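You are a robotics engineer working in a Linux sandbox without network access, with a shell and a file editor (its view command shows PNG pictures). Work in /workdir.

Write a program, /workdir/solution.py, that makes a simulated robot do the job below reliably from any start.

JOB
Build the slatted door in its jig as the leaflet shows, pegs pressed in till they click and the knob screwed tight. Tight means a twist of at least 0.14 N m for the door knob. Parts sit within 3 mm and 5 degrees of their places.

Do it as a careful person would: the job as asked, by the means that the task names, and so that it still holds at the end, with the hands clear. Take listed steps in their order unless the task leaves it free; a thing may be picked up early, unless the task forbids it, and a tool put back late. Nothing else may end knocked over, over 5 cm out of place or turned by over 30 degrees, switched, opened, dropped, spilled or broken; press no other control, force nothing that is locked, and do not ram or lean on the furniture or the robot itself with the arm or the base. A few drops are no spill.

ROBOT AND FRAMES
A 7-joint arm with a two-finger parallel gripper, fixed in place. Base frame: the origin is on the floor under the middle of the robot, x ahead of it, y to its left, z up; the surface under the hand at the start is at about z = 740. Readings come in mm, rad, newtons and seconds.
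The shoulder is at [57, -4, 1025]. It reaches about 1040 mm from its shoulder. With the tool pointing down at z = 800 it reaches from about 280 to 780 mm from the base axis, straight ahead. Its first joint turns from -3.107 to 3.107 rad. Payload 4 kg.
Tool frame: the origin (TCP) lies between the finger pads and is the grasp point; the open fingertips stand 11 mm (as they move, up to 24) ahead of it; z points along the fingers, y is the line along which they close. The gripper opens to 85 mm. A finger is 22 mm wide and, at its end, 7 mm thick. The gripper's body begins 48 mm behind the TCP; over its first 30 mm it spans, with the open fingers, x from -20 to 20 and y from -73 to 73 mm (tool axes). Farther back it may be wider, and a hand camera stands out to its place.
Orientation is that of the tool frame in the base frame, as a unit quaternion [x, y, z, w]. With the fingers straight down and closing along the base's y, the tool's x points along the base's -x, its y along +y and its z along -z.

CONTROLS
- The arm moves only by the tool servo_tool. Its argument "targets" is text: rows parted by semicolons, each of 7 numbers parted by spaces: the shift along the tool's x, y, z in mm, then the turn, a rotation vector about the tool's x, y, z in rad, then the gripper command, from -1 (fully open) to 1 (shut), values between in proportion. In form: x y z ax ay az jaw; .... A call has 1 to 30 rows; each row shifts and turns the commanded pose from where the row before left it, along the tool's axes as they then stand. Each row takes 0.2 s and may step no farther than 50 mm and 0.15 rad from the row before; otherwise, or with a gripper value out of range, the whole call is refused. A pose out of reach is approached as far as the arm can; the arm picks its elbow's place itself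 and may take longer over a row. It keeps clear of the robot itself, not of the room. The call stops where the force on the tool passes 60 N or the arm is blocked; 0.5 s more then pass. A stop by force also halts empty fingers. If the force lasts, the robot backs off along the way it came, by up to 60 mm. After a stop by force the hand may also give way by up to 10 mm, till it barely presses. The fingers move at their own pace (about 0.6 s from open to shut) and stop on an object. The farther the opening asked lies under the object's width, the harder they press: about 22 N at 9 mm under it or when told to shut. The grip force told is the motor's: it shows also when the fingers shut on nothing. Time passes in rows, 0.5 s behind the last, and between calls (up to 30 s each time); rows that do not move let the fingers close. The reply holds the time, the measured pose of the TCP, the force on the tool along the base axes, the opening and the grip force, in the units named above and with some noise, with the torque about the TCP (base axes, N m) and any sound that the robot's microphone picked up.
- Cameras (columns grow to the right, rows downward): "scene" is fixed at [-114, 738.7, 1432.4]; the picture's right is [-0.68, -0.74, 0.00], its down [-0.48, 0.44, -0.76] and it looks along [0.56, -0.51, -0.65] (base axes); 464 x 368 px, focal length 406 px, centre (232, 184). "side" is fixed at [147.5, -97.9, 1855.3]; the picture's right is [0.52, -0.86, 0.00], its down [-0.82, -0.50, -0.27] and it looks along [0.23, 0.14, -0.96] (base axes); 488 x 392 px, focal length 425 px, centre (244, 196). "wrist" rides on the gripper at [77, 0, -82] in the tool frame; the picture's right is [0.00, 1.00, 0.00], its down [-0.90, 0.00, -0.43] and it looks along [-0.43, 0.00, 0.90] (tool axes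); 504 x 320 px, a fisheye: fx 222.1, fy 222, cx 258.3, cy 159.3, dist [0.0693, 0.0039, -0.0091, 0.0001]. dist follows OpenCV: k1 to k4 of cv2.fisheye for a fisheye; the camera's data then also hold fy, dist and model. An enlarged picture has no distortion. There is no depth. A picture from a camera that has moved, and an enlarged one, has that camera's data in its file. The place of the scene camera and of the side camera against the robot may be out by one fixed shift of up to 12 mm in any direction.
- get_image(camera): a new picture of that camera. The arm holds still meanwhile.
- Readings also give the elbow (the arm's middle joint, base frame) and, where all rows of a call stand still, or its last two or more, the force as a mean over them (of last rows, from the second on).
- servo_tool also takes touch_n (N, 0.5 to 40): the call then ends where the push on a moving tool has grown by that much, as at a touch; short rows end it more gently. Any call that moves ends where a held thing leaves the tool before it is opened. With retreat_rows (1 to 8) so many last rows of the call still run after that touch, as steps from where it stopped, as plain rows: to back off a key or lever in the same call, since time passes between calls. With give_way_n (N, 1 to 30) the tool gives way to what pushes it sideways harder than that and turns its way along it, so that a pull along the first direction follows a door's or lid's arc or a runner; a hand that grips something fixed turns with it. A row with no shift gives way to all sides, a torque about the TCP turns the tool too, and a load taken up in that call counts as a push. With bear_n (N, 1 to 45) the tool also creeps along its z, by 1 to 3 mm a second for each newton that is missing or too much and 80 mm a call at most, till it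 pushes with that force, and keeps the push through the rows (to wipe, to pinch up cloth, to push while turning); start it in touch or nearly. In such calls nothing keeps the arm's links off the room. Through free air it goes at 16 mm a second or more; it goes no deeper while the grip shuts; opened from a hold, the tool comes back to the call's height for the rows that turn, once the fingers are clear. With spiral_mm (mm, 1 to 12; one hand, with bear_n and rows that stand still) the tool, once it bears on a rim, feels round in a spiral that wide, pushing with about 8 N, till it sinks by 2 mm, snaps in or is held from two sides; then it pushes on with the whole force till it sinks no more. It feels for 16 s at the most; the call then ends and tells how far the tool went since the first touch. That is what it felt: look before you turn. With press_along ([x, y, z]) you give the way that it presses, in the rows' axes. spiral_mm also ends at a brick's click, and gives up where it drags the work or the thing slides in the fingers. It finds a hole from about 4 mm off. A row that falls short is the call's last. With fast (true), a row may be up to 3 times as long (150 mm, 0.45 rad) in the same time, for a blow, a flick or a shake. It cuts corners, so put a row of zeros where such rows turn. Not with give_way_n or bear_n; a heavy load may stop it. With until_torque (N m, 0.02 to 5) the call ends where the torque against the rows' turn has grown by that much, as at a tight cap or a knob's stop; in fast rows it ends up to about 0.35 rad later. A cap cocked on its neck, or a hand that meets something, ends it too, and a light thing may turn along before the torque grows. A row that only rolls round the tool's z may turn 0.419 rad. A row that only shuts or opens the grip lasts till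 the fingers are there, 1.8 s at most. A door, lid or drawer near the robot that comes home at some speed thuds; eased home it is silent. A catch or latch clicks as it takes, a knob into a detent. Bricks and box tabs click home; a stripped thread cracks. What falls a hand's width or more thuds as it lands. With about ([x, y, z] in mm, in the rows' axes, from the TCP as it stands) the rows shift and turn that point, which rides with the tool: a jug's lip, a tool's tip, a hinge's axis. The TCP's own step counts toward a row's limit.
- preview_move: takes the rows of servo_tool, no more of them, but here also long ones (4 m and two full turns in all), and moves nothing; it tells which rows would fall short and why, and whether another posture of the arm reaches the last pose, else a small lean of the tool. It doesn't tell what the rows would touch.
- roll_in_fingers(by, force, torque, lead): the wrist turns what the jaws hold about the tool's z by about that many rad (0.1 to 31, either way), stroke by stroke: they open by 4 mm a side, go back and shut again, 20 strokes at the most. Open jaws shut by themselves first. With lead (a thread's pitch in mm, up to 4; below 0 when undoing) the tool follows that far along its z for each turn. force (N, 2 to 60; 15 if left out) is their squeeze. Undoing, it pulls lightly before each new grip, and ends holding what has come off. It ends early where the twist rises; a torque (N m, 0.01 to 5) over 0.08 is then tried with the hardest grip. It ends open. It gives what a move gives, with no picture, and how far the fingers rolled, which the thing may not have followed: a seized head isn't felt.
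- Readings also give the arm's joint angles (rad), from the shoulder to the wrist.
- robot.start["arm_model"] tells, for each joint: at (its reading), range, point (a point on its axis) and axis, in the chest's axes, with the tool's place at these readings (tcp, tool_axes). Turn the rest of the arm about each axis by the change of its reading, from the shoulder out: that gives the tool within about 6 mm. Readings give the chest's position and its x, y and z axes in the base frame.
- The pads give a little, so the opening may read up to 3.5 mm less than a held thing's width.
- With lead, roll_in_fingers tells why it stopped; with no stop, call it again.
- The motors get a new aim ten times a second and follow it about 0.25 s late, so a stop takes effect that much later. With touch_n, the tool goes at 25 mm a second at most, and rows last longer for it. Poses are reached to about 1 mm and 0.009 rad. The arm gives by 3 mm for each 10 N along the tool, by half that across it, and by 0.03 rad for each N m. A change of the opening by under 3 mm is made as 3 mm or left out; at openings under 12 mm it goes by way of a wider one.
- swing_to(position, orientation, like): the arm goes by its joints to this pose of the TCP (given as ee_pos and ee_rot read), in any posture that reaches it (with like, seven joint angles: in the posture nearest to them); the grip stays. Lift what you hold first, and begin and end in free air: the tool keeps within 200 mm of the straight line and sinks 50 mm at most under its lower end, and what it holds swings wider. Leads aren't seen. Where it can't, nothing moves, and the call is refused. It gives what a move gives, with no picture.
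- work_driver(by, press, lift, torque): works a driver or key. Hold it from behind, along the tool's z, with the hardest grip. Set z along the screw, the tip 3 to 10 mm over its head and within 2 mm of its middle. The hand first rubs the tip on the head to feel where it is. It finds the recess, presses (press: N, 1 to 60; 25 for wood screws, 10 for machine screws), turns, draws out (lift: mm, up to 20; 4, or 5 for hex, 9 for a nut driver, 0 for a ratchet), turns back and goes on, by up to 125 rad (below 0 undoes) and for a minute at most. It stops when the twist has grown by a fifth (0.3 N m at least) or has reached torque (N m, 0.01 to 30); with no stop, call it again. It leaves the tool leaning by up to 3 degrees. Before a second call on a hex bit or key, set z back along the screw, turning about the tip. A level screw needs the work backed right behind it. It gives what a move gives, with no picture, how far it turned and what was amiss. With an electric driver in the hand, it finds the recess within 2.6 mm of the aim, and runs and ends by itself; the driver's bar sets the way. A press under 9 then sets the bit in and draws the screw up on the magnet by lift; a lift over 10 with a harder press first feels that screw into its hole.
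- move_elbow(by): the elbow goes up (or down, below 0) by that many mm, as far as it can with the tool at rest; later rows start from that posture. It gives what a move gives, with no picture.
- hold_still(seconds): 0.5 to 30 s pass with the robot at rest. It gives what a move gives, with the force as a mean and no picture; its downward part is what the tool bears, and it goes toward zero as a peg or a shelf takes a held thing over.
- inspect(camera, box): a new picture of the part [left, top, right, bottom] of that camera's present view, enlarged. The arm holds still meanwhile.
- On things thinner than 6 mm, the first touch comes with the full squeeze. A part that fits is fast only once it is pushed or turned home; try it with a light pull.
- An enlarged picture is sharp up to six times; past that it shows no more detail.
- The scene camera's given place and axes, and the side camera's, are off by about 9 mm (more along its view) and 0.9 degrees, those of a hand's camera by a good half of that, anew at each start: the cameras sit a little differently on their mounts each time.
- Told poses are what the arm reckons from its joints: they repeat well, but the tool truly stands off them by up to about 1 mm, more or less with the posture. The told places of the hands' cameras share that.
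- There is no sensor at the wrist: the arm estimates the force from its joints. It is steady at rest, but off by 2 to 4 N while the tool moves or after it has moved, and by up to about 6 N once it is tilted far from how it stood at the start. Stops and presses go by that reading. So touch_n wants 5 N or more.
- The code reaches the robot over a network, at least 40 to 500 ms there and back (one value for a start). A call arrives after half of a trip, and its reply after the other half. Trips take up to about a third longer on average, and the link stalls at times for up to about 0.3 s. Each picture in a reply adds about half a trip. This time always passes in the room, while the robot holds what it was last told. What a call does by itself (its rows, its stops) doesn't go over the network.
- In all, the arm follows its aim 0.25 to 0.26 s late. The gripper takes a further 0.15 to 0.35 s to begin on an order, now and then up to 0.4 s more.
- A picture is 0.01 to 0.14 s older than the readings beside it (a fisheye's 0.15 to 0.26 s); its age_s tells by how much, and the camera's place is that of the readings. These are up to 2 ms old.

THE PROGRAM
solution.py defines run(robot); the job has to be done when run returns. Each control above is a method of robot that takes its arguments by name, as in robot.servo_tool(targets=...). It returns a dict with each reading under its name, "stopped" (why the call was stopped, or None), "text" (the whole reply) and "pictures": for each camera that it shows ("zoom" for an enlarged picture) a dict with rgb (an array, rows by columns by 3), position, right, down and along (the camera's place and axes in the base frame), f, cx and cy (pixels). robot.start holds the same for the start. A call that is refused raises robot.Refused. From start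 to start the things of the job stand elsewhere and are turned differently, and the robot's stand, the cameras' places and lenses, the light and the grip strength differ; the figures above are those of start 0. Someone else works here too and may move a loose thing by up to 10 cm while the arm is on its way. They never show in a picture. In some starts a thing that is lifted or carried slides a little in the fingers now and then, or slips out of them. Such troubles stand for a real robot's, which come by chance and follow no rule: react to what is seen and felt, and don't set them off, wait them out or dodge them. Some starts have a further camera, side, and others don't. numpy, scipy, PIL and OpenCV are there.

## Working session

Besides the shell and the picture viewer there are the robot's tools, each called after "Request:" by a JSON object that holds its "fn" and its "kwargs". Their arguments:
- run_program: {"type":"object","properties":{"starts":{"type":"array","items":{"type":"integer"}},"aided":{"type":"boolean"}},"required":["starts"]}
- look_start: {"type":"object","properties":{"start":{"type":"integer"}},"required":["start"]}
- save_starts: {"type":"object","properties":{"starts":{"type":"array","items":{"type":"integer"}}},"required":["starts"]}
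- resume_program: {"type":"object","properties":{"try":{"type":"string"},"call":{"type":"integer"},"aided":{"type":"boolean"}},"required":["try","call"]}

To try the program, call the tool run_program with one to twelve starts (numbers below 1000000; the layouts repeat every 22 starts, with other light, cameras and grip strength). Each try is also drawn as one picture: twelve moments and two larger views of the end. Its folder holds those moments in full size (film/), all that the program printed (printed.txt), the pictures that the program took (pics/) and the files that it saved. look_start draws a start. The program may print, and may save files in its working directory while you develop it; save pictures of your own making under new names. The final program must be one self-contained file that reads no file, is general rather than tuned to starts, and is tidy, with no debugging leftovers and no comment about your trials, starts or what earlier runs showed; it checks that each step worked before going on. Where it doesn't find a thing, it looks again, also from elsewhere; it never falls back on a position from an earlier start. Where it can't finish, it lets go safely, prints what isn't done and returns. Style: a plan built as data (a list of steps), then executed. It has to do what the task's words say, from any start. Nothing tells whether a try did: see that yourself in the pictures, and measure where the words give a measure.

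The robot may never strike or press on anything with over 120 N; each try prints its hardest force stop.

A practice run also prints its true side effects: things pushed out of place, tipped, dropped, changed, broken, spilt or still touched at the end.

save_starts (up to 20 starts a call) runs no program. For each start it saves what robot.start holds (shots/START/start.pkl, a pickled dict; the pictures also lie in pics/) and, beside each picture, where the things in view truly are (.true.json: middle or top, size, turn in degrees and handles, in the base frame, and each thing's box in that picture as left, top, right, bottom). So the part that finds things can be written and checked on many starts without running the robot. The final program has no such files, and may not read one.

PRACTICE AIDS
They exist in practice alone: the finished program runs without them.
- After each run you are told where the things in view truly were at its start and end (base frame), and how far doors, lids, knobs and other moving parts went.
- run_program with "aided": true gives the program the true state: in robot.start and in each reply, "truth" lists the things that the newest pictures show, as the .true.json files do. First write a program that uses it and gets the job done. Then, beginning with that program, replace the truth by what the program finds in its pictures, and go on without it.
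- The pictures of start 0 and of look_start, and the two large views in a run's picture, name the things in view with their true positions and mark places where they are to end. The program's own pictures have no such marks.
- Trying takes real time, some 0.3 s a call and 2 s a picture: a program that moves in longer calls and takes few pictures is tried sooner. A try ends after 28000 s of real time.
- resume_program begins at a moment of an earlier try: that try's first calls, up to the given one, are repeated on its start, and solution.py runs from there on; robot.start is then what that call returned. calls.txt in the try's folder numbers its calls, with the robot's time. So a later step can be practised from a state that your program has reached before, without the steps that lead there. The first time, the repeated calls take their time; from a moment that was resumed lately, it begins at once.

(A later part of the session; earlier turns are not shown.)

```bash
cd /workdir; cat dev/src/h_job.py
```

```text
# ---------------------------------------------------------------- the job

NUDGES = [(0, 0), (0, 0), (1, 0.7), (-1, -0.7), (1, -0.7), (-1, 0.7)]
ATTEMPTS = 8
TOLERANCE = 3.0
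KNOB_TORQUE, THREAD_PITCH = 0.2, 1.0


class Builder:
    """Carries out the steps of the plan."""

    def __init__(self, robot):
        self.robot, self.arm = robot, Arm(robot)
        self.bench = Bench(robot, self.arm)
        self.vacated, self.nudges = [], None
        self.choice = self.origin = None  # how the load was taken, and where it lay

    def seat(self, step):
        return self.bench.all(step.base, built=True)[0].pose @ step.place

    # -- taking a part

    def fetch(self, step):
        """Takes a part for the step; one that lies awkwardly is first pushed clear, or turned round on a free spot."""
        bench, seat = self.bench, self.seat(step)
        for _ in range(ATTEMPTS):
            if not bench.all(step.shape, built=False):
                bench.search(step.shape, self.arm.pose[:3, 3])
            loose = sorted(bench.all(step.shape, built=False), key=lambda body: np.hypot(*body.centre[:2]))
            if not any(self.take_one([body for body in loose if body.fallen == fallen], seat) for fallen in (True, False)):
                raise Trouble("no such part can be reached" if loose else "no such part is to be seen")
            if bench.load:
                return

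    def take_one(self, bodies, seat):
        """Takes one of the bodies for the seat or else brings one into a better position; tells whether it could."""
        bench = self.bench
        for target, body in product((seat, None), bodies):
            choice = choose(body, target, bench.standing)
            if choice:
                self.grasp(body, target, choice)
                self.arm.line(frame(LOOK_HEIGHT * self.choice.away) @ self.arm.aim, 12)
                if target is None:
                    self.restage(seat)
                return True
        for body in bodies:
            ends = shove_for(body, bench.standing, bench.room)
            if ends:
                self.shove(body, *ends)
                return True
        return False

    def grasp(self, body, seat, choice):
        """Looks at the part from above its grip, goes down and closes the fingers on it."""
        bench, arm = self.bench, self.arm
        arm.set_jaw(max(60, choice.width + 20))
        for _ in range(3):
            hover = frame(LOOK_HEIGHT * choice.away) @ choice.tool
            bench.travel(hover)
            if not bench.spot(body):
                raise Trouble("the part was not where it had been", body)
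            choice = choose(body, seat, bench.standing, choice.tool)
            if choice is None:
                raise Trouble("the part has shifted out of reach")
            if alike(frame(LOOK_HEIGHT * choice.away) @ choice.tool, hover, 20, 0.2):
                break
        log("choice %.1f" % choice.merit, np.array([choice.width, choice.spare, choice.short]), "stance", stance(choice.tool), "q", posture(choice.tool))
        tool = bench.drift @ choice.tool
        above = frame((HANDLING[body.shape].bites[0] + 12) * choice.away) @ tool
        arm.set_jaw(choice.width + 2 * choice.spare)
        arm.move(straight(arm.aim, above, 14) + [above] * 2)
        if not arm.feel(tool, 5, 10) and apart(arm.pose, tool)[0] > 2.5:
            raise Trouble("the fingers met something", body)
        arm.grip(0)
        log("gripped", arm.opening, "err", mo(inverse(tool) @ arm.pose), arm.force)
        if not (holds(arm.opening, choice.width) if seat is not None else arm.opening > 3):
            raise Trouble("the fingers did not close on the part", body)
        if body.shape in FRAME_PLACES and not body.fallen:
            self.vacated += list(carry(body.pose, [(x, 0, 0) for x in (-70, 0, 70)]))
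        bench.load, self.choice, self.origin = body, choice._replace(tool=tool), body.pose
        body.pose = inverse(choice.tool) @ body.pose @ choice.twin
        body.held, body.width = True, choice.width if holds(arm.opening, choice.width) else arm.opening

    def put_back(self):
        """Sets the held part down where it was taken from."""
        body, choice = self.bench.load, self.choice
        self.bench.travel(frame(LOOK_HEIGHT * choice.away) @ choice.tool)
        self.arm.feel(choice.tool, 3, 20)
        self.let_go(choice.away, choice.spare)
        body.pose = self.origin

    def shove(self, body, first, last):
        """Pushes a part along with the shut fingers, and looks where it has gone."""
        bench, arm = self.bench, self.arm
        log("shove", first[:3, 3], last[:3, 3])
        arm.set_jaw(0)
        bench.travel(raised(first, LOOK_HEIGHT))
        arm.line(raised(first, 25), 12)
        if arm.feel(first, 5, 8) or apart(arm.pose, first)[0] < 2.5:
            arm.feel(frame((last - first)[:3, 3]) @ arm.aim, 5, 10)
            body.pose = frame(np.r_[(arm.pose - first)[:2, 3], 0]) @ body.pose
        arm.line(frame(3 * unit((first - last)[:3, 3]) + 10 * UP) @ arm.aim, 8)
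        arm.line(raised(arm.aim, LOOK_HEIGHT), 12)
        bench.lose(body)

    def restage(self, seat):
        """Lays the held part on a spot that the frame's parts have left, as near as may be to lying ready for the seat."""
        bench, body = self.bench, self.bench.load
        options = []
        for lean, roll in product(LEANS, (0,) if body.shape in HEADS else (0, -0.87, 0.87)):
            tilted = turn(y=lean) @ turn(x=roll) @ DOWN
            lying = tilted @ body.pose
            tilted = frame(np.r_[-carry(lying, body.shape.middle)[:2], -carry(lying, body.shape.corners)[:, 2].min()]) @ tilted
            options.append((awry(body.shape, lying) + 0.1 * abs(lean) + 0.1 * abs(roll), tilted))
        for _, tilted in sorted(options, key=lambda option: option[0])[:6]:
            tool = self.free_spot(tilted, seat)
            if tool is not None:
                break
        else:
            raise Trouble("there is no spot to lay the part on")
        bench.travel(raised(tool, 30))
        self.arm.feel(raised(tool, -1.5), 3, 6)
        self.let_go(-tool[:3, 2] if body.shape not in HEADS else UP, 4)
        bench.lose(body)

    def free_spot(self, tilted, seat):
        """The tool's pose, tilted so, that puts the load where it has most room and can be taken again; or None."""
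        bench, body = self.bench, self.bench.load
        options = []
        for point, yaw in product(self.vacated, np.arange(8) * np.pi / 4):
            tool = flat(*point[:2], TABLE, yaw) @ tilted
            trial = Body(body.shape, tool @ body.pose)
            if min(leeway(tool), leeway(raised(tool, LOOK_HEIGHT))) > 0.1 and not any(overlap(trial, b) for b in bench.standing):
                if clearance([raised(tool, 5)], body.width + 8, bench.standing) > 1:
                    room = clearance([raised(tool, 60)], body.width + 14, bench.standing, body, enough=70)
                    options.append((abs(stance(tool)[0] - 450) - 10 * room, trial, tool))
        options.sort(key=lambda option: option[0])
        rated = [(0.0, tool) for _, _, tool in options[:1]]
        for _, trial, tool in options[:24] if options and awry(body.shape, options[0][1].pose) < 0.2 else ():
            choice = choose(trial, seat, bench.standing)
            log("stage", trial.centre, choice and choice.merit)
            rated.append((choice.merit if choice else 0.0, tool))
            if rated[-1][0] > 8.5:
                break
        return max(rated, key=lambda pair: pair[0], default=(0.0, None))[1]

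    # -- putting it in

    def let_go(self, way_out, release):
        """Opens the fingers and draws them back; the part is taken to stay where it is."""
        bench, arm, body = self.bench, self.arm, self.bench.load
        arm.grip(max(arm.opening, body.width + 2 * release))
        body.pose, body.held, bench.load = inverse(bench.drift) @ arm.pose @ body.pose, False, None
        arm.line(frame(45 * way_out) @ arm.aim, 12)

    def load_view(self):
        body = self.bench.load
        return self.bench.close_up(carry(self.arm.pose, body.centre), 90) if body.shape in HEADS else self.bench.picture()

    def insert(self, step):
        """Leads the held part into its seat, as far as the fingers can go with it; if it won't go, it is set down."""
        body = self.bench.load
        for _ in range(0 if self.choice.how is None else 1 if edge_on(body) else 4):
            if self.lead_in(step, next(self.nudges)):
                return
        self.choice = self.choice._replace(how=None)
        if body.shape is SLAT and not body.fallen:
            self.put_back()
        else:
            self.restage(self.seat(step))
        raise Trouble("the part did not go in as it was held")

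    def lead_in(self, step, nudge):
        """One try at the way in; tells whether the seat has the part, and else draws it out again."""
        bench, arm, body, how = self.bench, self.arm, self.bench.load, self.choice.how
        bench.travel(self.seat(step) @ lead(body.shape, *how.way[0]) @ inverse(body.pose))
        view = self.load_view()
        bench.gauge_load(view)
        bench.gauge_door(bench.picture() if body.shape in HEADS else view)
        seat, hold = bench.drift @ self.seat(step), inverse(body.pose)
        way = [seat @ shift(*nudge) @ lead(body.shape, *point) @ hold for point in how.way[1:]]
        way.append(seat @ way_end(body.shape, how, self.choice.short - how.overrun) @ hold)
        arm.line(way[0], 8)
        arm.follow([pose for a, b in zip(way, way[1:]) for pose in straight(a, b, 1.8)], touch_n=how.guard)
        log("down", arm.force, mo(inverse(seat) @ arm.pose @ body.pose), arm.stopped and arm.stopped[:60])
        if body.shape is KNOB and (inverse(seat) @ arm.pose @ body.pose)[2, 3] > how.caught - 1:
            arm.follow([arm.aim] * 3, bear_n=8, spiral_mm=3)
            log("spiral", arm.force, mo(inverse(seat) @ arm.pose @ body.pose))
        if not holds(arm.opening, body.width):
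            raise Trouble("the part slipped out of the fingers")
        bench.gauge_load(self.load_view())
        corners, lying = body.shape.corners, inverse(seat) @ arm.pose @ body.pose
        proud = (carry(lying, corners) - corners)[:, 2].max()
        log("proud %.1f" % proud, "short", self.choice.short)
        if proud < (self.choice.short + 2.4 if edge_on(body) else how.caught):
            return True
        arm.line(frame((how.way[0][0] - lying[2, 3]) * seat[:3, 2]) @ arm.aim, 8)
        return False

    def lying_in(self, step, within):
        """A loose part that lies on the step's seat already, or None."""
        return next((body for body in self.bench.all(step.shape, built=False)
                     if not body.held and misplacement(body, self.seat(step))[0] < within), None)

    def bring_in(self, step, within=TOLERANCE):
        """Gets a part into the step's seat and lets it go, unless one lies there."""
        body = self.lying_in(step, within)
        if body:
            body.pose = misplacement(body, self.seat(step))[1]
            self.arm.set_jaw(WIDE_OPEN)
            self.bench.travel(overlooking(body.centre, 0))
            return body
        if not self.bench.load:
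            self.fetch(step)
        body = self.bench.load
        self.insert(step)
        way_out = self.seat(step)[:3, 2]
        if self.choice.how is BY_THE_EDGES:
            way_out = 0.15 * way_out - self.arm.aim[:3, 2]
        self.let_go(way_out, self.choice.how.release)
        return body

    def misfit(self, step, body):
        """Looks at a part that was let go; returns how far it lies off its seat."""
        bench, seat = self.bench, self.seat(step)
        if body.shape is SLAT:
            bench.travel(flat(*seat[:3, 3] + 85 * UP, heading(self.arm.aim @ DOWN)) @ DOWN)
        self.arm.grip(WIDE_OPEN)
        view = bench.picture()
        bench.gauge_door(view)
        others, rated = [thing for thing in bench.things if thing is not body], []
        for pose in (seat, body.pose):
            trial = Body(body.shape, pose, FREE)
            trial.tone = ANY_TONE if body.shape in HEADS else body.tone
            fit([view], [trial], others, (3, 1.5, 0.8))
            rated.append((view.agreement(trial, others)[0], trial.pose))
            log("check", view.n, "%.2f/%d" % view.agreement(trial, others), mo(inverse(seat) @ trial.pose))
        share, pose = max(rated, key=lambda pair: pair[0])
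        if share < 0.65:
            return np.inf
        body.pose = pose
        return misplacement(body, seat)[0]

    def press(self, step, offset, depth, force):
        """Aims the shut fingertips so deep past a point of the seat; returns how far short of the point they stop."""
        bench, arm = self.bench, self.arm
        point, others = carry(self.seat(step), offset), [thing for thing in bench.standing if thing.shape is not step.shape]
        out = self.seat(step)[:3, 2]
        tools = [frame(point + tip_length(0) * UP, (turn(z=yaw) @ DOWN)[:3, :3]) for yaw in ANY_TURN]
        tool = max(tools, key=lambda tool: min(leeway(tool), 0.5) - 0.2 * apart(tool, arm.aim)[1]
                   + clearance([frame(by * out) @ tool for by in (3, 15, 40)], 0, others, enough=10) / 10)
        arm.set_jaw(0)
        bench.travel(frame(35 * out) @ tool)
        bench.gauge_door(bench.picture())
        tool = bench.drift @ frame(carry(self.seat(step), offset) - point) @ tool
        arm.feel(frame(-depth * out) @ tool, 2.0, force)
        short = (arm.pose - tool)[:3, 3] @ out
        log("press", arm.force, (arm.pose - tool)[:3, 3], arm.stopped and arm.stopped[:40])
        arm.line(raised(arm.aim, 35), 12)
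        return short

    def accept(self, step, body, misfit):
        """Counts the part as built if it lies in its seat, and else finds out where it is."""
        log("misfit %.1f" % misfit)
        if misfit > TOLERANCE:
            self.bench.lose(body)
            body = self.lying_in(step, TOLERANCE)
            if not body:
                raise Trouble("the part is not in its place")
            body.pose = misplacement(body, self.seat(step))[1]
        body.built, body.fallen, body.play = True, False, SEATED

    # -- the kinds of step

    def look(self, step):
        self.bench.survey()

    def lay(self, step):
        body = self.bring_in(step)
        self.accept(step, body, self.misfit(step, body))

    def drive(self, step):
        """Sets a peg in its hole and presses it home."""
        within = HANDLING[PEG].caught + 2
        body = self.bring_in(step, within)
        if self.misfit(step, body) > within:
            self.bench.lose(body)
            body = self.lying_in(step, within)
            if not body:
                raise Trouble("the peg does not stand in its hole")
        self.arm.heard = ""
        for depth in (16, 23):
            short = self.press(step, (0, 0, PEG_TOP), depth, 40)
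            if "snap" in self.arm.heard:
                break
        if not -4 < short < (2.5 if "snap" in self.arm.heard else 1.0):
            raise Trouble("the peg did not click home", body)
        body.pose = self.seat(step)
        self.accept(step, body, 0.0)

    def join(self, step):
        self.bench.join_frame()

    def slot(self, step):
        """Puts a slat in its grooves, and pushes it down them if it sticks."""
        body = self.bring_in(step)
        misfit = self.misfit(step, body)
        offset = (inverse(self.seat(step)) @ body.pose)[:3, 3]
        if TOLERANCE < misfit < HANDLING[SLAT].caught - 4 and np.hypot(*offset[:2]) < 2.5 < offset[2]:
            self.press(step, (0, 0, 16), 5, 8)
            misfit = self.misfit(step, body)
        self.accept(step, body, misfit)

    def pin(self, step):
        """Lays a strip over its pins and presses it down on both."""
        within = HANDLING[STRIP].caught + 1
        body = self.bring_in(step, within)
        misfit = self.misfit(step, body)
        if misfit < within:
            for x in (-PIN_X, PIN_X):
                self.press(step, (x, 0, 10), 9, 25)
            misfit = self.misfit(step, body)
        self.accept(step, body, misfit)

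    def screw(self, step):
        """Sets the knob on its stud and turns it until it is tight."""
        bench, arm, seat = self.bench, self.arm, self.seat(step)
        body = self.lying_in(step, HANDLING[KNOB].caught)
        if body:
            choice = choose(body, seat, bench.standing)
            if not choice:
                raise Trouble("the knob cannot be gripped on its stud")
            self.grasp(body, seat, choice)
        else:
            if not bench.load:
                self.fetch(step)
            body = bench.load
            self.insert(step)
        for _ in range(5):
            arm.read(self.robot.roll_in_fingers(by=31, lead=THREAD_PITCH, torque=KNOB_TORQUE))
            arm.aim = arm.pose
            log("roll", mo(inverse(bench.drift @ seat) @ arm.pose @ body.pose), arm.stopped, arm.joints)
            if arm.stopped:
                break
        tight = "torque asked for" in (arm.stopped or "")
        self.let_go(UP, 7)
        misfit = self.misfit(step, body)
        if not tight:
            raise Trouble("the knob did not come tight", body)
        self.accept(step, body, misfit)

    # -- carrying on after trouble

    def recover(self, doubted):
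        """Brings the hand back into free air, and searches for a part that is in doubt or no longer held."""
        bench, arm = self.bench, self.arm
        arm.follow([arm.aim] * 2)
        lost = bench.load if bench.load and not holds(arm.opening, bench.load.width) else None
        if lost or not bench.load:
            arm.grip(min(max(arm.opening, lost.width if lost else 0) + 8, WIDE_OPEN))
        if lost:
            lost.pose, lost.held, bench.load = arm.pose @ lost.pose, False, None
        height = TABLE + 120 - arm.pose[2, 3]
        if height > 1:
            back = frame(-min(height, 20) * arm.aim[:3, 2]) @ arm.aim
            arm.follow(straight(arm.aim, back, 10) + straight(back, raised(back, height), 10))
        arm.lift_elbow()
        if lost or doubted:
            bench.lose(lost or doubted)

    def carry_out(self, step):
        """Tries a step until it has worked; tells whether it has."""
        doubted, self.nudges = None, cycle(NUDGES)
        for attempt in range(ATTEMPTS):
            try:
                if attempt:
                    self.recover(doubted)
                step.action(self, step)
                return True
            except (Trouble, self.robot.Refused) as trouble:
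                print(f"{step.name}: {trouble}")
                doubted = getattr(trouble, "doubted", None)
        return False

    def withdraw(self):
        """Puts down what the hand holds, and takes the hand away from the work."""
        bench, arm = self.bench, self.arm
        try:
            if bench.load and holds(arm.opening, bench.load.width):
                self.put_back()
            arm.set_jaw(WIDE_OPEN)
            bench.travel(lookout(0, *NEAR))
        except (Trouble, self.robot.Refused) as trouble:
            print(f"taking the hand away: {trouble}")


def holds(opening, width):
    return -3.8 < opening - width < 1.5


def slat_place(k):
    return shift(MIDDLE_X + k * SLAT_PITCH, 0, SLAT_Z) @ turn(y=np.pi / 2 - SLANT) @ turn(z=-np.pi / 2)


# Each part goes to a place in the frame of its base; the place's z is the way by which it comes in.
Step = namedtuple("Step", "name action shape base place", defaults=(None, None, None))
PLAN = [
    Step("find the jig and the parts", Builder.look),
    Step("lay the knob stile", Builder.lay, KNOB_STILE, JIG, FRAME_PLACES[KNOB_STILE]),
    Step("lay the hinge stile", Builder.lay, HINGE_STILE, JIG, FRAME_PLACES[HINGE_STILE]),
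    Step("lay the narrow rail", Builder.lay, NARROW_RAIL, JIG, FRAME_PLACES[NARROW_RAIL]),
    Step("lay the wide rail", Builder.lay, WIDE_RAIL, JIG, FRAME_PLACES[WIDE_RAIL]),
    *[Step(f"press in peg {n}", Builder.drive, PEG, rail, shift(x, 0, THICKNESS + 4))
      for n, (rail, x) in enumerate(product((NARROW_RAIL, WIDE_RAIL), (-STILE_Y, STILE_Y)), 1)],
    Step("take the frame as one piece", Builder.join),
    *[Step(f"put in slat {k + 4}", Builder.slot, SLAT, FRAME, slat_place(k)) for k in range(-3, 4)],
    Step("pin on the hinge side's cover strip", Builder.pin, STRIP, FRAME, shift(MIDDLE_X, STILE_Y - PIN_Y, THICKNESS)),
    Step("pin on the knob side's cover strip", Builder.pin, STRIP, FRAME, shift(MIDDLE_X, PIN_Y - STILE_Y, THICKNESS)),
    Step("screw on the knob", Builder.screw, KNOB, FRAME, shift(MIDDLE_X, STUD_Y - STILE_Y, THICKNESS)),
]


def run(robot):
    cv2.setNumThreads(1)
    builder = Builder(robot)
    left = list(PLAN)
    while left and builder.carry_out(left[0]):
        left.pop(0)
    builder.withdraw()
    print("Not done: " + "; ".join(step.name for step in left) if left else "The door is built.")
```

```bash
cd /workdir; cat dev/src/c_vision.py dev/src/d_find.py
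```

```text
# ---------------------------------------------------------------- fitting models to pictures

Samples = namedtuple("Samples", "points along outward weight")


class Lens:
    """Where the wrist camera sits on the tool."""

    def __init__(self, mount):
        self.mount = mount


class View:
    """An undistorted picture of the wrist camera, with the tool's pose and the hand that it shows."""

    def __init__(self, picture, tool, hand, lens):
        self.told, self.tool, self.hand, self.lens = tool, tool, hand, lens
        self.focal, self.centre = picture["f"], np.array([picture["cx"], picture["cy"]]) - 0.5
        self.rgb = np.asarray(picture["rgb"], np.float32)
        self.size = np.array(self.rgb.shape[1::-1])
        self.slopes = {}

    @property
    def camera(self):
        return self.tool @ self.lens.mount

    def pixels(self, points):
        seen = carry(inverse(self.camera), points)
        return seen[..., :2] / np.maximum(seen[..., 2:], 1.0) * self.focal + self.centre

    def inside(self, pixels):
        return ((pixels > 3) & (pixels < self.size - 4)).all(-1)

    def on_level(self, pixels, z):
        """Where the rays through the pixels meet the level z."""
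        rays = np.c_[(pixels - self.centre) / self.focal, np.ones(len(pixels))] @ self.camera[:3, :3].T
        return self.camera[:3, 3] + rays * (z - self.camera[2, 3]) / np.minimum(rays[:, 2:], -1e-3)

    def toned(self, tone):
        if tone == RUDDY:
            ratio = np.log(cv2.GaussianBlur(self.rgb, (0, 0), 0.7) + 4) @ np.float32((1, -1, 0))
            return np.interp(ratio, (-0.3, 0.25, 0.6), (-60, 0, 90)).astype(np.float32)
        return self.rgb @ np.float32(tone)

    def fall(self, tone, blur, pixels, normals):
        """How steeply the picture darkens along the normals, less what it changes across them."""
        if tone == ANY_TONE:
            return np.max([self.fall(mix, blur, pixels, way * normals) for mix in (WALNUT, DARK) for way in (-1, 1)], 0)
        if (tone, blur) not in self.slopes:
            smooth = cv2.GaussianBlur(self.toned(tone), (0, 0), blur)
            self.slopes[tone, blur] = np.dstack([cv2.Scharr(smooth, -1, *d) for d in ((1, 0), (0, 1))]) / 32
        slope = cv2.remap(self.slopes[tone, blur], pixels.astype(np.float32), None, cv2.INTER_LINEAR)
        return -dot(slope, normals) - 0.7 * abs(slope[..., 0] * normals[..., 1] - slope[..., 1] * normals[..., 0])

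    def edges(self, pose, samples):
        """For each sample: its place, the edge's normal in space and in the picture, and pixels to the mm."""
        points = carry(pose, samples.points)
        camera = self.camera
        rays = points - camera[:3, 3]
        across = unit(np.cross(rays, samples.along @ pose[:3, :3].T))
        across *= np.sign(dot(across, samples.outward @ pose[:3, :3].T))[..., None]
        normals = across @ camera[:3, :2]
        scale = self.focal / np.maximum(rays @ camera[:3, 2] * np.linalg.norm(normals, axis=-1), 1.0)
        return points, across, unit(normals), scale

    def visible(self, body, others, reach=1.0):
        """The samples of the body's edges that this picture should show, with no like edge within the reach."""
        pose, eye = body.at(self.tool), self.camera[:3, 3]
        points, along, first, second = body.shape.edges.transpose(1, 0, 2)
        up, world = pose[2, :3], carry(pose, points)
        back = unit(carry(inverse(pose), eye) - points)
        facing = np.array([dot(first, back), dot(second, back)])
        front = facing > 0
        swap = np.where(front.all(0), (second - first) @ up > 0, front[1])[:, None]
        face, other = np.where(swap, second, first), np.where(swap, first, second)
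        crease = front.all(0) & ((face - other) @ up > 0.6) & (body.tone == PALE)
        keep = (crease | (front[0] != front[1])) & self.inside(self.pixels(world))
        steep = abs(facing).argmin(0)
        depth = abs(np.where(steep[:, None], first, second)) @ (body.shape.high - body.shape.low)
        sliver = np.choose(steep, facing) * depth
        keep &= (sliver < 0.4) | (sliver > 2 * reach + 0.5) | (dot(face, other) > 0.6)
        keep &= abs(dot(along, back)) < 0.97
        if not body.held:
            keep &= (world[:, 2] > carry(pose, body.shape.corners)[:, 2].min() + 2.5) | (face @ up > 0.4)
        outward = Shape.outward(face, other)
        outward = np.where((dot(face, other) > 0.6)[:, None], face, outward)
        probes = carry(pose, points + 1.6 * face + 0.3 * outward)
        for thing in {body, self.hand, *others}:
            local = inverse(thing.at(self.tool))
            near = keep & self.passes(eye, probes, carry(thing.at(self.tool), thing.shape.middle), thing.shape.radius)
            keep[near] = ~thing.shape.hides(carry(local, eye), carry(local, probes[near]))
        if body.shape.tone == WALNUT:
            beyond = (points + 0.5 * outward - 60 * back)[keep]
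            keep[keep] = ~body.shape.hides(carry(inverse(pose), eye), beyond)
        weight = np.where(crease, 0.5, 1.0) * np.where((face @ up > 0.5) | (body.tone != PALE), 1.0, 0.5)
        return Samples(points[keep], along[keep], outward[keep], weight[keep])

    @staticmethod
    def passes(eye, points, middle, radius):
        return np.linalg.norm(np.cross(unit(points - eye), middle - eye), axis=1) < radius

    def match(self, body, samples, reach):
        """How many mm outside each sample the picture's edge lies, and how clear that edge is (0 to 1)."""
        points, _, normals, scale = self.edges(body.at(self.tool), samples)
        span = np.clip(reach * scale, 2.0, 45.0)[:, None]
        steps = np.arange(-np.ceil(span.max()) - 1, np.ceil(span.max()) + 2)
        lines = self.pixels(points)[:, None] + steps[:, None] * normals[:, None]
        fall = self.fall(body.tone, 0.8 if body.tone == PALE else 1.2, lines, normals[:, None])
        before, here, after = fall[:, :-2], fall[:, 1:-1], fall[:, 2:]
        steps = steps[1:-1]
        merit = np.sqrt(here.clip(0)) * np.exp(-0.7 * (steps / span) ** 2)
        merit *= (here >= before) & (here > after) & (abs(steps) <= span)
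        best = np.arange(len(points)), merit.argmax(1)
        fine = 0.5 * (after - before)[best] / np.maximum((2 * here - before - after)[best], 1e-6)
        clear = np.where(merit[best] > 0, (here[best] - 1.5) / 6, 0).clip(0, 1)
        return (steps[best[1]] + fine.clip(-0.5, 0.5)) / scale, clear

    def agreement(self, body, others, within=0.8):
        """The share of the body's visible edges that the picture bears out, and the number of samples."""
        samples = self.visible(body, others)
        if len(samples.points) < 8:
            return 0.0, 0
        offset, clear = self.match(body, samples, within * 1.5)
        _, _, normals, scale = self.edges(body.at(self.tool), samples)
        good = (abs(offset) < np.maximum(within, 1.2 / scale)) * np.minimum(1, 2 * clear)
        sector = np.round(np.arctan2(*(normals @ self.bearing(body)).T) * 2 / np.pi) % 4
        weight = samples.weight / np.sqrt([(sector == s).sum() for s in sector])
        return good @ weight / weight.sum(), len(good)

    def bearing(self, body):
        """Axes in the picture along and across the body."""
        pose = body.at(self.tool)
        x, y = unit(np.diff(self.pixels(carry(pose, [(0, 0, 0), (1, 0, 0)])), axis=0))[0]
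        return np.array([[x, -y], [y, x]])


def fit(views, bodies, others=(), reaches=(6, 3, 1.5, 0.8), calibrate=False):
    """Moves the bodies, each within its play, until their edges lie on those in the views.

    In each view the tool may stand a little off its told pose, and with calibrate the
    camera's place on the tool is found as well.
    """
    lens = views[0].lens
    plays = [body.play for body in bodies]
    plays += [(0.6,) * 3 + (0.0015,) * 3 for _ in views]
    plays += [(6.0,) * 3 + (0.015,) * 3 if calibrate else (1e-6,) * 6]
    stiffness = np.r_[np.ravel(plays), [0.3] * len(views)] ** -2.0
    moved = np.zeros(len(stiffness))
    biases = slice(6 * len(plays), None)
    for view in views:
        view.tool = view.told
    for reach in reaches:
        pairs = [(v, b, view.visible(body, [*bodies, *others], reach))
                 for v, view in enumerate(views) for b, body in enumerate(bodies)]
        for _ in range(3):
            normal, pull = np.diag(stiffness), -stiffness * moved
            for v, b, samples in pairs:
                if len(samples.points) < 4:
                    continue
                view, body = views[v], bodies[b]
                pose = body.at(view.tool)
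                offset, clear = view.match(body, samples, reach)
                points, across, _, scale = view.edges(pose, samples)
                offset -= moved[biases][v] / scale
                weight = clear * samples.weight / (1 + (offset / np.maximum(reach / 3, 0.7 / scale)) ** 2) ** 2
                weight /= (0.8 / scale) ** 2 + 0.3 ** 2
                pivot = frame(pose[:3, 3], view.tool[:3, :3] if body.held else np.eye(3))
                movers = [(b, pivot, 1), (len(bodies) + v, view.tool, body.held - 1), (len(plays) - 1, view.camera, -1)]
                rows = np.hstack([sign * np.c_[across @ axes[:3, :3], np.cross(points - axes[:3, 3], across) @ axes[:3, :3]]
                                  for _, axes, sign in movers] + [1 / scale[:, None]])
                columns = [6 * m + i for m, _, _ in movers for i in range(6)] + [biases.start + v]
                normal[np.ix_(columns, columns)] += rows.T @ (rows * weight[:, None])
                pull[columns] += rows.T @ (weight * offset)
            step = np.linalg.solve(normal, pull)
            moved += step
            motions = step[:biases.start].reshape(-1, 6)
            for body, motion in zip(bodies, motions):
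                body.pose = frame(body.pose[:3, 3] + motion[:3], turn(*motion[3:])[:3, :3] @ body.pose[:3, :3])
            for view, motion in zip(views, motions[len(bodies):]):
                view.tool = view.tool @ to_pose(motion)
            lens.mount = lens.mount @ to_pose(motions[-1])


# ---------------------------------------------------------------- finding things anew

TUMBLED = (20, 20, 20, 0.4, 0.4, 0.4)


@lru_cache(maxsize=None)
def upper_samples(shape, roll, count=90):
    """Samples round the faces that look up when the shape is rolled so about its length."""
    up = turn(x=roll)[2, :3]
    points, along, first, second = shape.edges.transpose(1, 0, 2)
    swap = ((second - first) @ up > 0)[:, None]
    face, other = np.where(swap, second, first), np.where(swap, first, second)
    keep = (face @ up > 0.4) & (other @ up < 0.3)
    lengthwise = abs(along[:, 0]) > 0.99
    for kind in (lengthwise, ~lengthwise):
        members = np.flatnonzero(keep & kind)
        keep[members] = np.arange(len(members)) % max(1, round(2 * len(members) / count)) == 0
    return Samples(points[keep], along[keep], Shape.outward(face, other)[keep], np.ones(keep.sum()))


@lru_cache(maxsize=None)
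def long_edge(shape, roll, side):
    """The y and z of the rolled shape's long upper edge toward side * y."""
    samples = upper_samples(shape, roll)
    points, outward = carry(turn(x=roll), samples.points), carry(turn(x=roll), samples.outward)
    return points[np.argmax(side * points[:, 1] + 100 * side * outward[:, 1]), 1:]


def segments(view, tone):
    """The picture's straight edges, as pairs of pixels with the brighter side on their left."""
    grey = (view.toned(tone) + 60 * (tone != PALE)).clip(0, 255).astype(np.uint8)
    lines = cv2.createLineSegmentDetector().detect(grey)[0]
    return [] if lines is None else [line for line in lines.reshape(-1, 2, 2) if np.linalg.norm(line[1] - line[0]) >= 12]


def on_line(views, shape, roll, side, a, b):
    """The pose, and its score, in which one long edge of the rolled shape runs through the points a and b."""
    length, span = shape.high[0] - shape.low[0], np.linalg.norm(b - a)
    if not 0.14 * length < span < length + 12 or np.hypot(*a[:2]) > 1150:
        return 0.0, None
    samples, along = upper_samples(shape, roll), side * (a - b) / span
    pose = flat(*(a + b) / 2, np.arctan2(along[1], along[0])) @ turn(y=-np.arcsin(along[2]))
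    pose = pose @ shift(0, *-long_edge(shape, roll, side)) @ turn(x=roll)
    slides = np.arange(-8 - (length - span) / 2, 8 + (length - span) / 2, 2.5)
    score = 0.0
    for view in views:
        places, _, normals, _ = view.edges(pose, samples._replace(points=samples.points + slides[:, None, None] * (1, 0, 0)))
        pixels = view.pixels(places)
        seen = (view.fall(shape.tone, 1.5, pixels, normals) / 6).clip(-0.3, 1)
        score = score + np.where(view.inside(pixels), seen, 0.1).mean(1) / len(views)
    return score.max(), pose @ shift(slides[score.argmax()])


def leading(guesses, least, count):
    """The poses of the best guesses, without repeats."""
    poses = []
    for score, pose in sorted(guesses, key=lambda guess: -guess[0]):
        if score > least and len(poses) < count and not any(alike(pose, other, 4, 0.1) for other in poses):
            poses.append(pose)
    return poses


def resting_bars(view, shape):
    """Poses in which the shape rests as usual, with a long upper edge on a straight edge of the picture."""
    guesses = [on_line([view], shape, 0.0, side, *view.on_level(line, TABLE + shape.rest[2, 3] + long_edge(shape, 0.0, side)[1]))
               for line, side in product(segments(view, shape.tone), (-1, 1))]
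    return leading(guesses, 0.3, 24 if shape is SLAT else 6)


def strange_lines(views, known):
    """The ends of those straight edges over the table that the views agree on and that no known thing has."""
    heights, shares = TABLE + np.arange(1, 90, 1.5), np.linspace(0.05, 0.95, 12)[:, None]
    lines = []
    for view in views:
        for line in (line for line in segments(view, PALE) if np.linalg.norm(line[1] - line[0]) > 24):
            ends = np.array([view.on_level(line, z) for z in heights])
            a, b = (ends[index.ravel(), k] for k, index in enumerate(np.indices((len(heights),) * 2)))
            gentle = abs(unit(b - a)[:, 2]) < 0.65
            points = a[gentle, None] * (1 - shares) + b[gentle, None] * shares
            score = 0.0
            for other in (other for other in views if other is not view):
                pixels = other.pixels(points)
                normals = unit(pixels[:, -1:] - pixels[:, :1])[..., ::-1] * (-1, 1)
                score = score + np.sqrt((other.fall(PALE, 1.2, pixels, normals) / 15).clip(0, 1)).mean(1) / (len(views) - 1)
            best = points[score.argmax()]
            gaps = [thing.shape.gap(carry(inverse(thing.pose), best)) for thing in known]
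            if score.max() > 0.3 and (np.min([best[:, 2] - TABLE, *gaps], axis=0) > 2).mean() > 0.5:
                lines.append(best[[0, -1]])
    return lines


def fallen_bars(views, shape, known):
    """Poses in which the shape lies any way, with a long edge on a line that the views show."""
    rolls = np.arange(12 if shape in (SLAT, STRIP) else 24) * np.pi / 12
    guesses = [on_line(views, shape, roll, side, a, b) for a, b in strange_lines(views, known) for roll in rolls for side in (-1, 1)]
    return leading(guesses, 0.15, 30)


def resting_spots(view, shape, known):
    """Poses that rest the shape on a small walnut-coloured spot which no known thing accounts for."""
    red, green, _ = cv2.GaussianBlur(view.rgb, (0, 0), 1.0).transpose(2, 0, 1)
    mask = ((red > 1.22 * green) & (red > green + 8)).astype(np.uint8)
    for body in known:
        corners = carry(body.at(view.tool), body.shape.corners)
        if (carry(inverse(view.camera), corners)[:, 2] > 10).all():
            cv2.fillConvexPoly(mask, cv2.convexHull(view.pixels(corners).astype(np.int32)), 0)
    mask = cv2.morphologyEx(mask, cv2.MORPH_OPEN, np.ones((3, 3), np.uint8))
    _, _, stats, middles = cv2.connectedComponentsWithStats(mask)
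    middle = carry(shape.rest, shape.corners.mean(0) / 2 + shape.middle / 2)
    poses = []
    for area, place in zip(stats[1:, cv2.CC_STAT_AREA], view.on_level(middles[1:], TABLE + middle[2])):
        size = area * (carry(inverse(view.camera), place)[2] / view.focal) ** 2
        if 0.15 < size / shape.radius ** 2 < 3.5 and np.hypot(*place[:2]) < 1150:
            yaws = ANY_TURN if shape is PEG else [0]
            poses += [flat(*place[:2], TABLE, yaw) @ shift(-middle[0], -middle[1]) @ shape.rest for yaw in yaws]
    return poses


def fallen_spots(views, shape, known):
    """Poses that put the shape, turned any way, where all views show a walnut-coloured spot."""
    middle = views[0].on_level(views[0].size[None] / 2, TABLE)[0]
    across = np.arange(-220, 221, 3.0)
    cells = np.stack(np.meshgrid(across, across, np.arange(6, 58, 3.0)), -1).reshape(len(across), -1, 3) + middle
    seen = []
    for view in views:
        walnut = view.toned(RUDDY)
        walnut = np.where(cv2.dilate(walnut, np.ones((5, 5))) < 89, walnut, 0).clip(0)
        spots = cv2.GaussianBlur(walnut, (0, 0), view.focal / 90) - cv2.GaussianBlur(walnut, (0, 0), view.focal / 24)
        seen.append(cv2.remap(spots, view.pixels(cells).astype(np.float32), None, cv2.INTER_LINEAR).ravel())
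    seen = np.sort(seen, axis=0)
    score, cells = seen[0] + seen[1] + 0.2 * seen[-1], cells.reshape(-1, 3)
    cells, score = cells[score > 3], score[score > 3]
    for thing in known:
        score[thing.shape.gap(carry(inverse(thing.pose), cells)) < (5 if thing.shape.tone == WALNUT else 1)] = 0
    turns = [turn(z=yaw) @ turn(y=tilt) for yaw in ANY_TURN for tilt in (1.0, 1.4, 1.9)] + [np.eye(4), turn(y=np.pi)]
    guesses = []
    while len(guesses) < 6 * len(turns) and score.any():
        cell = cells[score.argmax()]
        score[np.linalg.norm(cells - cell, axis=1) < 22] = 0
        guesses += [settled(views, Body(shape, frame(cell) @ turned @ frame(-shape.middle))) for turned in turns]
    return leading(guesses, 0.15, 30)


def settled(views, body):
    """The best score and pose of a small body, among shifts of up to 12 mm."""
    shifts = box(*[np.arange(-12, 13, 3)] * 2, np.arange(-9, 10, 4.5))
    total, count = np.zeros(len(shifts)), 0
    for view in views:
        samples = view.visible(body, ())
        if len(samples.points):
            places, _, normals, _ = view.edges(body.pose, samples)
            total += np.sqrt((view.fall(RUDDY, 2.0, view.pixels(places + shifts[:, None]), normals) / 8).clip(0, 1)).sum(1)
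            count += len(places)
    total[shifts[:, 2] < TABLE - 3 - carry(body.pose, body.shape.corners)[:, 2].min()] = 0
    return total.max() / max(count, 100), frame(shifts[total.argmax()]) @ body.pose


def fully_seen(shape):
    """About how many samples a picture of the whole shape has at the least."""
    return 45 if shape.tone == WALNUT else min(0.25 * len(shape.edges), 150)


def standing(views, body, others, within):
    """How well the views bear out the whole body, from 0 to 1."""
    shares, counts = np.array([view.agreement(body, others, within) for view in views]).T
    return shares @ counts / max(counts.sum(), 1) * min(1.0, counts.max() / fully_seen(body.shape)) ** 0.5


def buried(a, points, b):
    """The share of one body's points that lie inside another, but for a slat in the rack or a peg in a hole."""
    shapes = {a.shape, b.shape}
    slotted = shapes == {SLAT, RACK} or any(p.shape is PEG and p.pose[2, 2] > 0.9 and q.shape.tone != WALNUT
                                            for p, q in ((a, b), (b, a)))
    if slotted or np.linalg.norm(a.centre - b.centre) > a.shape.radius + b.shape.radius:
        return 0.0
    return (b.shape.gap(carry(inverse(b.pose) @ a.pose, points)) < -0.5).mean()


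def overlap(a, b):
    return buried(a, a.shape.core, b) > 0 or buried(b, b.shape.core, a) > 0


def find(views, wanted, known, within=1.0, least=0.6):
    """New bodies for the wanted shapes (a list, with repeats) where they rest as usual, best matches first."""
    rated = []
    for shape, view in product(dict.fromkeys(wanted), views):
        spots = shape.tone == WALNUT
        for pose in resting_spots(view, shape, known) if spots else resting_bars(view, shape):
            body = Body(shape, pose)
            if any(other.shape is not RACK and other.shape.gap(carry(inverse(other.pose), body.centre)) < 0 for other in known):
                continue
            fit([view], [body], known, (5, 2.5) if spots else (4,))
            tried = any(other.shape is shape and alike(other.pose, body.pose, 2, 0.1) for _, other in rated)
            if not tried and view.agreement(body, known, 1.5 * within)[0] > least - 0.1:
                fit(views, [body], known, (3 * within, 1.5 * within))
                rated.append((standing(views, body, known, within), body))
    found, wanted = [], list(wanted)
    for score, body in sorted(rated, key=lambda pair: -pair[0]):
        if score > least and body.shape in wanted and not any(overlap(body, other) for other in known + found):
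            log("found", NAMES[body.shape], "%.2f" % score, pp(body.pose))
            found.append(body)
            wanted.remove(body.shape)
    return found


def find_fallen(views, shape, known):
    """Bodies of the shape that lie any way, from views far apart, with their scores."""
    rated, tones = [], (RUDDY, ANY_TONE) if shape.tone == WALNUT else (PALE, PALE)
    for pose in (fallen_spots if shape.tone == WALNUT else fallen_bars)(views, shape, known):
        body, score = Body(shape, pose, TUMBLED), 0.0
        for body.tone in tones:
            fit(views, [body], known, (3, 1.5, 1) if score else (6, 3, 2))
            score += standing(views, body, known, 0.8 if score else 1.5) / 2
            if score < 0.2 or any(alike(other.pose, body.pose, 1, 0.05) for _, other in rated):
                break
        else:
            inner = np.vstack([shape.core, (shape.core + shape.middle) / 2])
            sunk = (carry(body.pose, inner)[:, 2] < TABLE - 1).mean() + sum(buried(body, inner, other) for other in known)
            rated.append((score - min(0.6, 4 * sunk), body))
    return sorted(rated, key=lambda pair: -pair[0])
```

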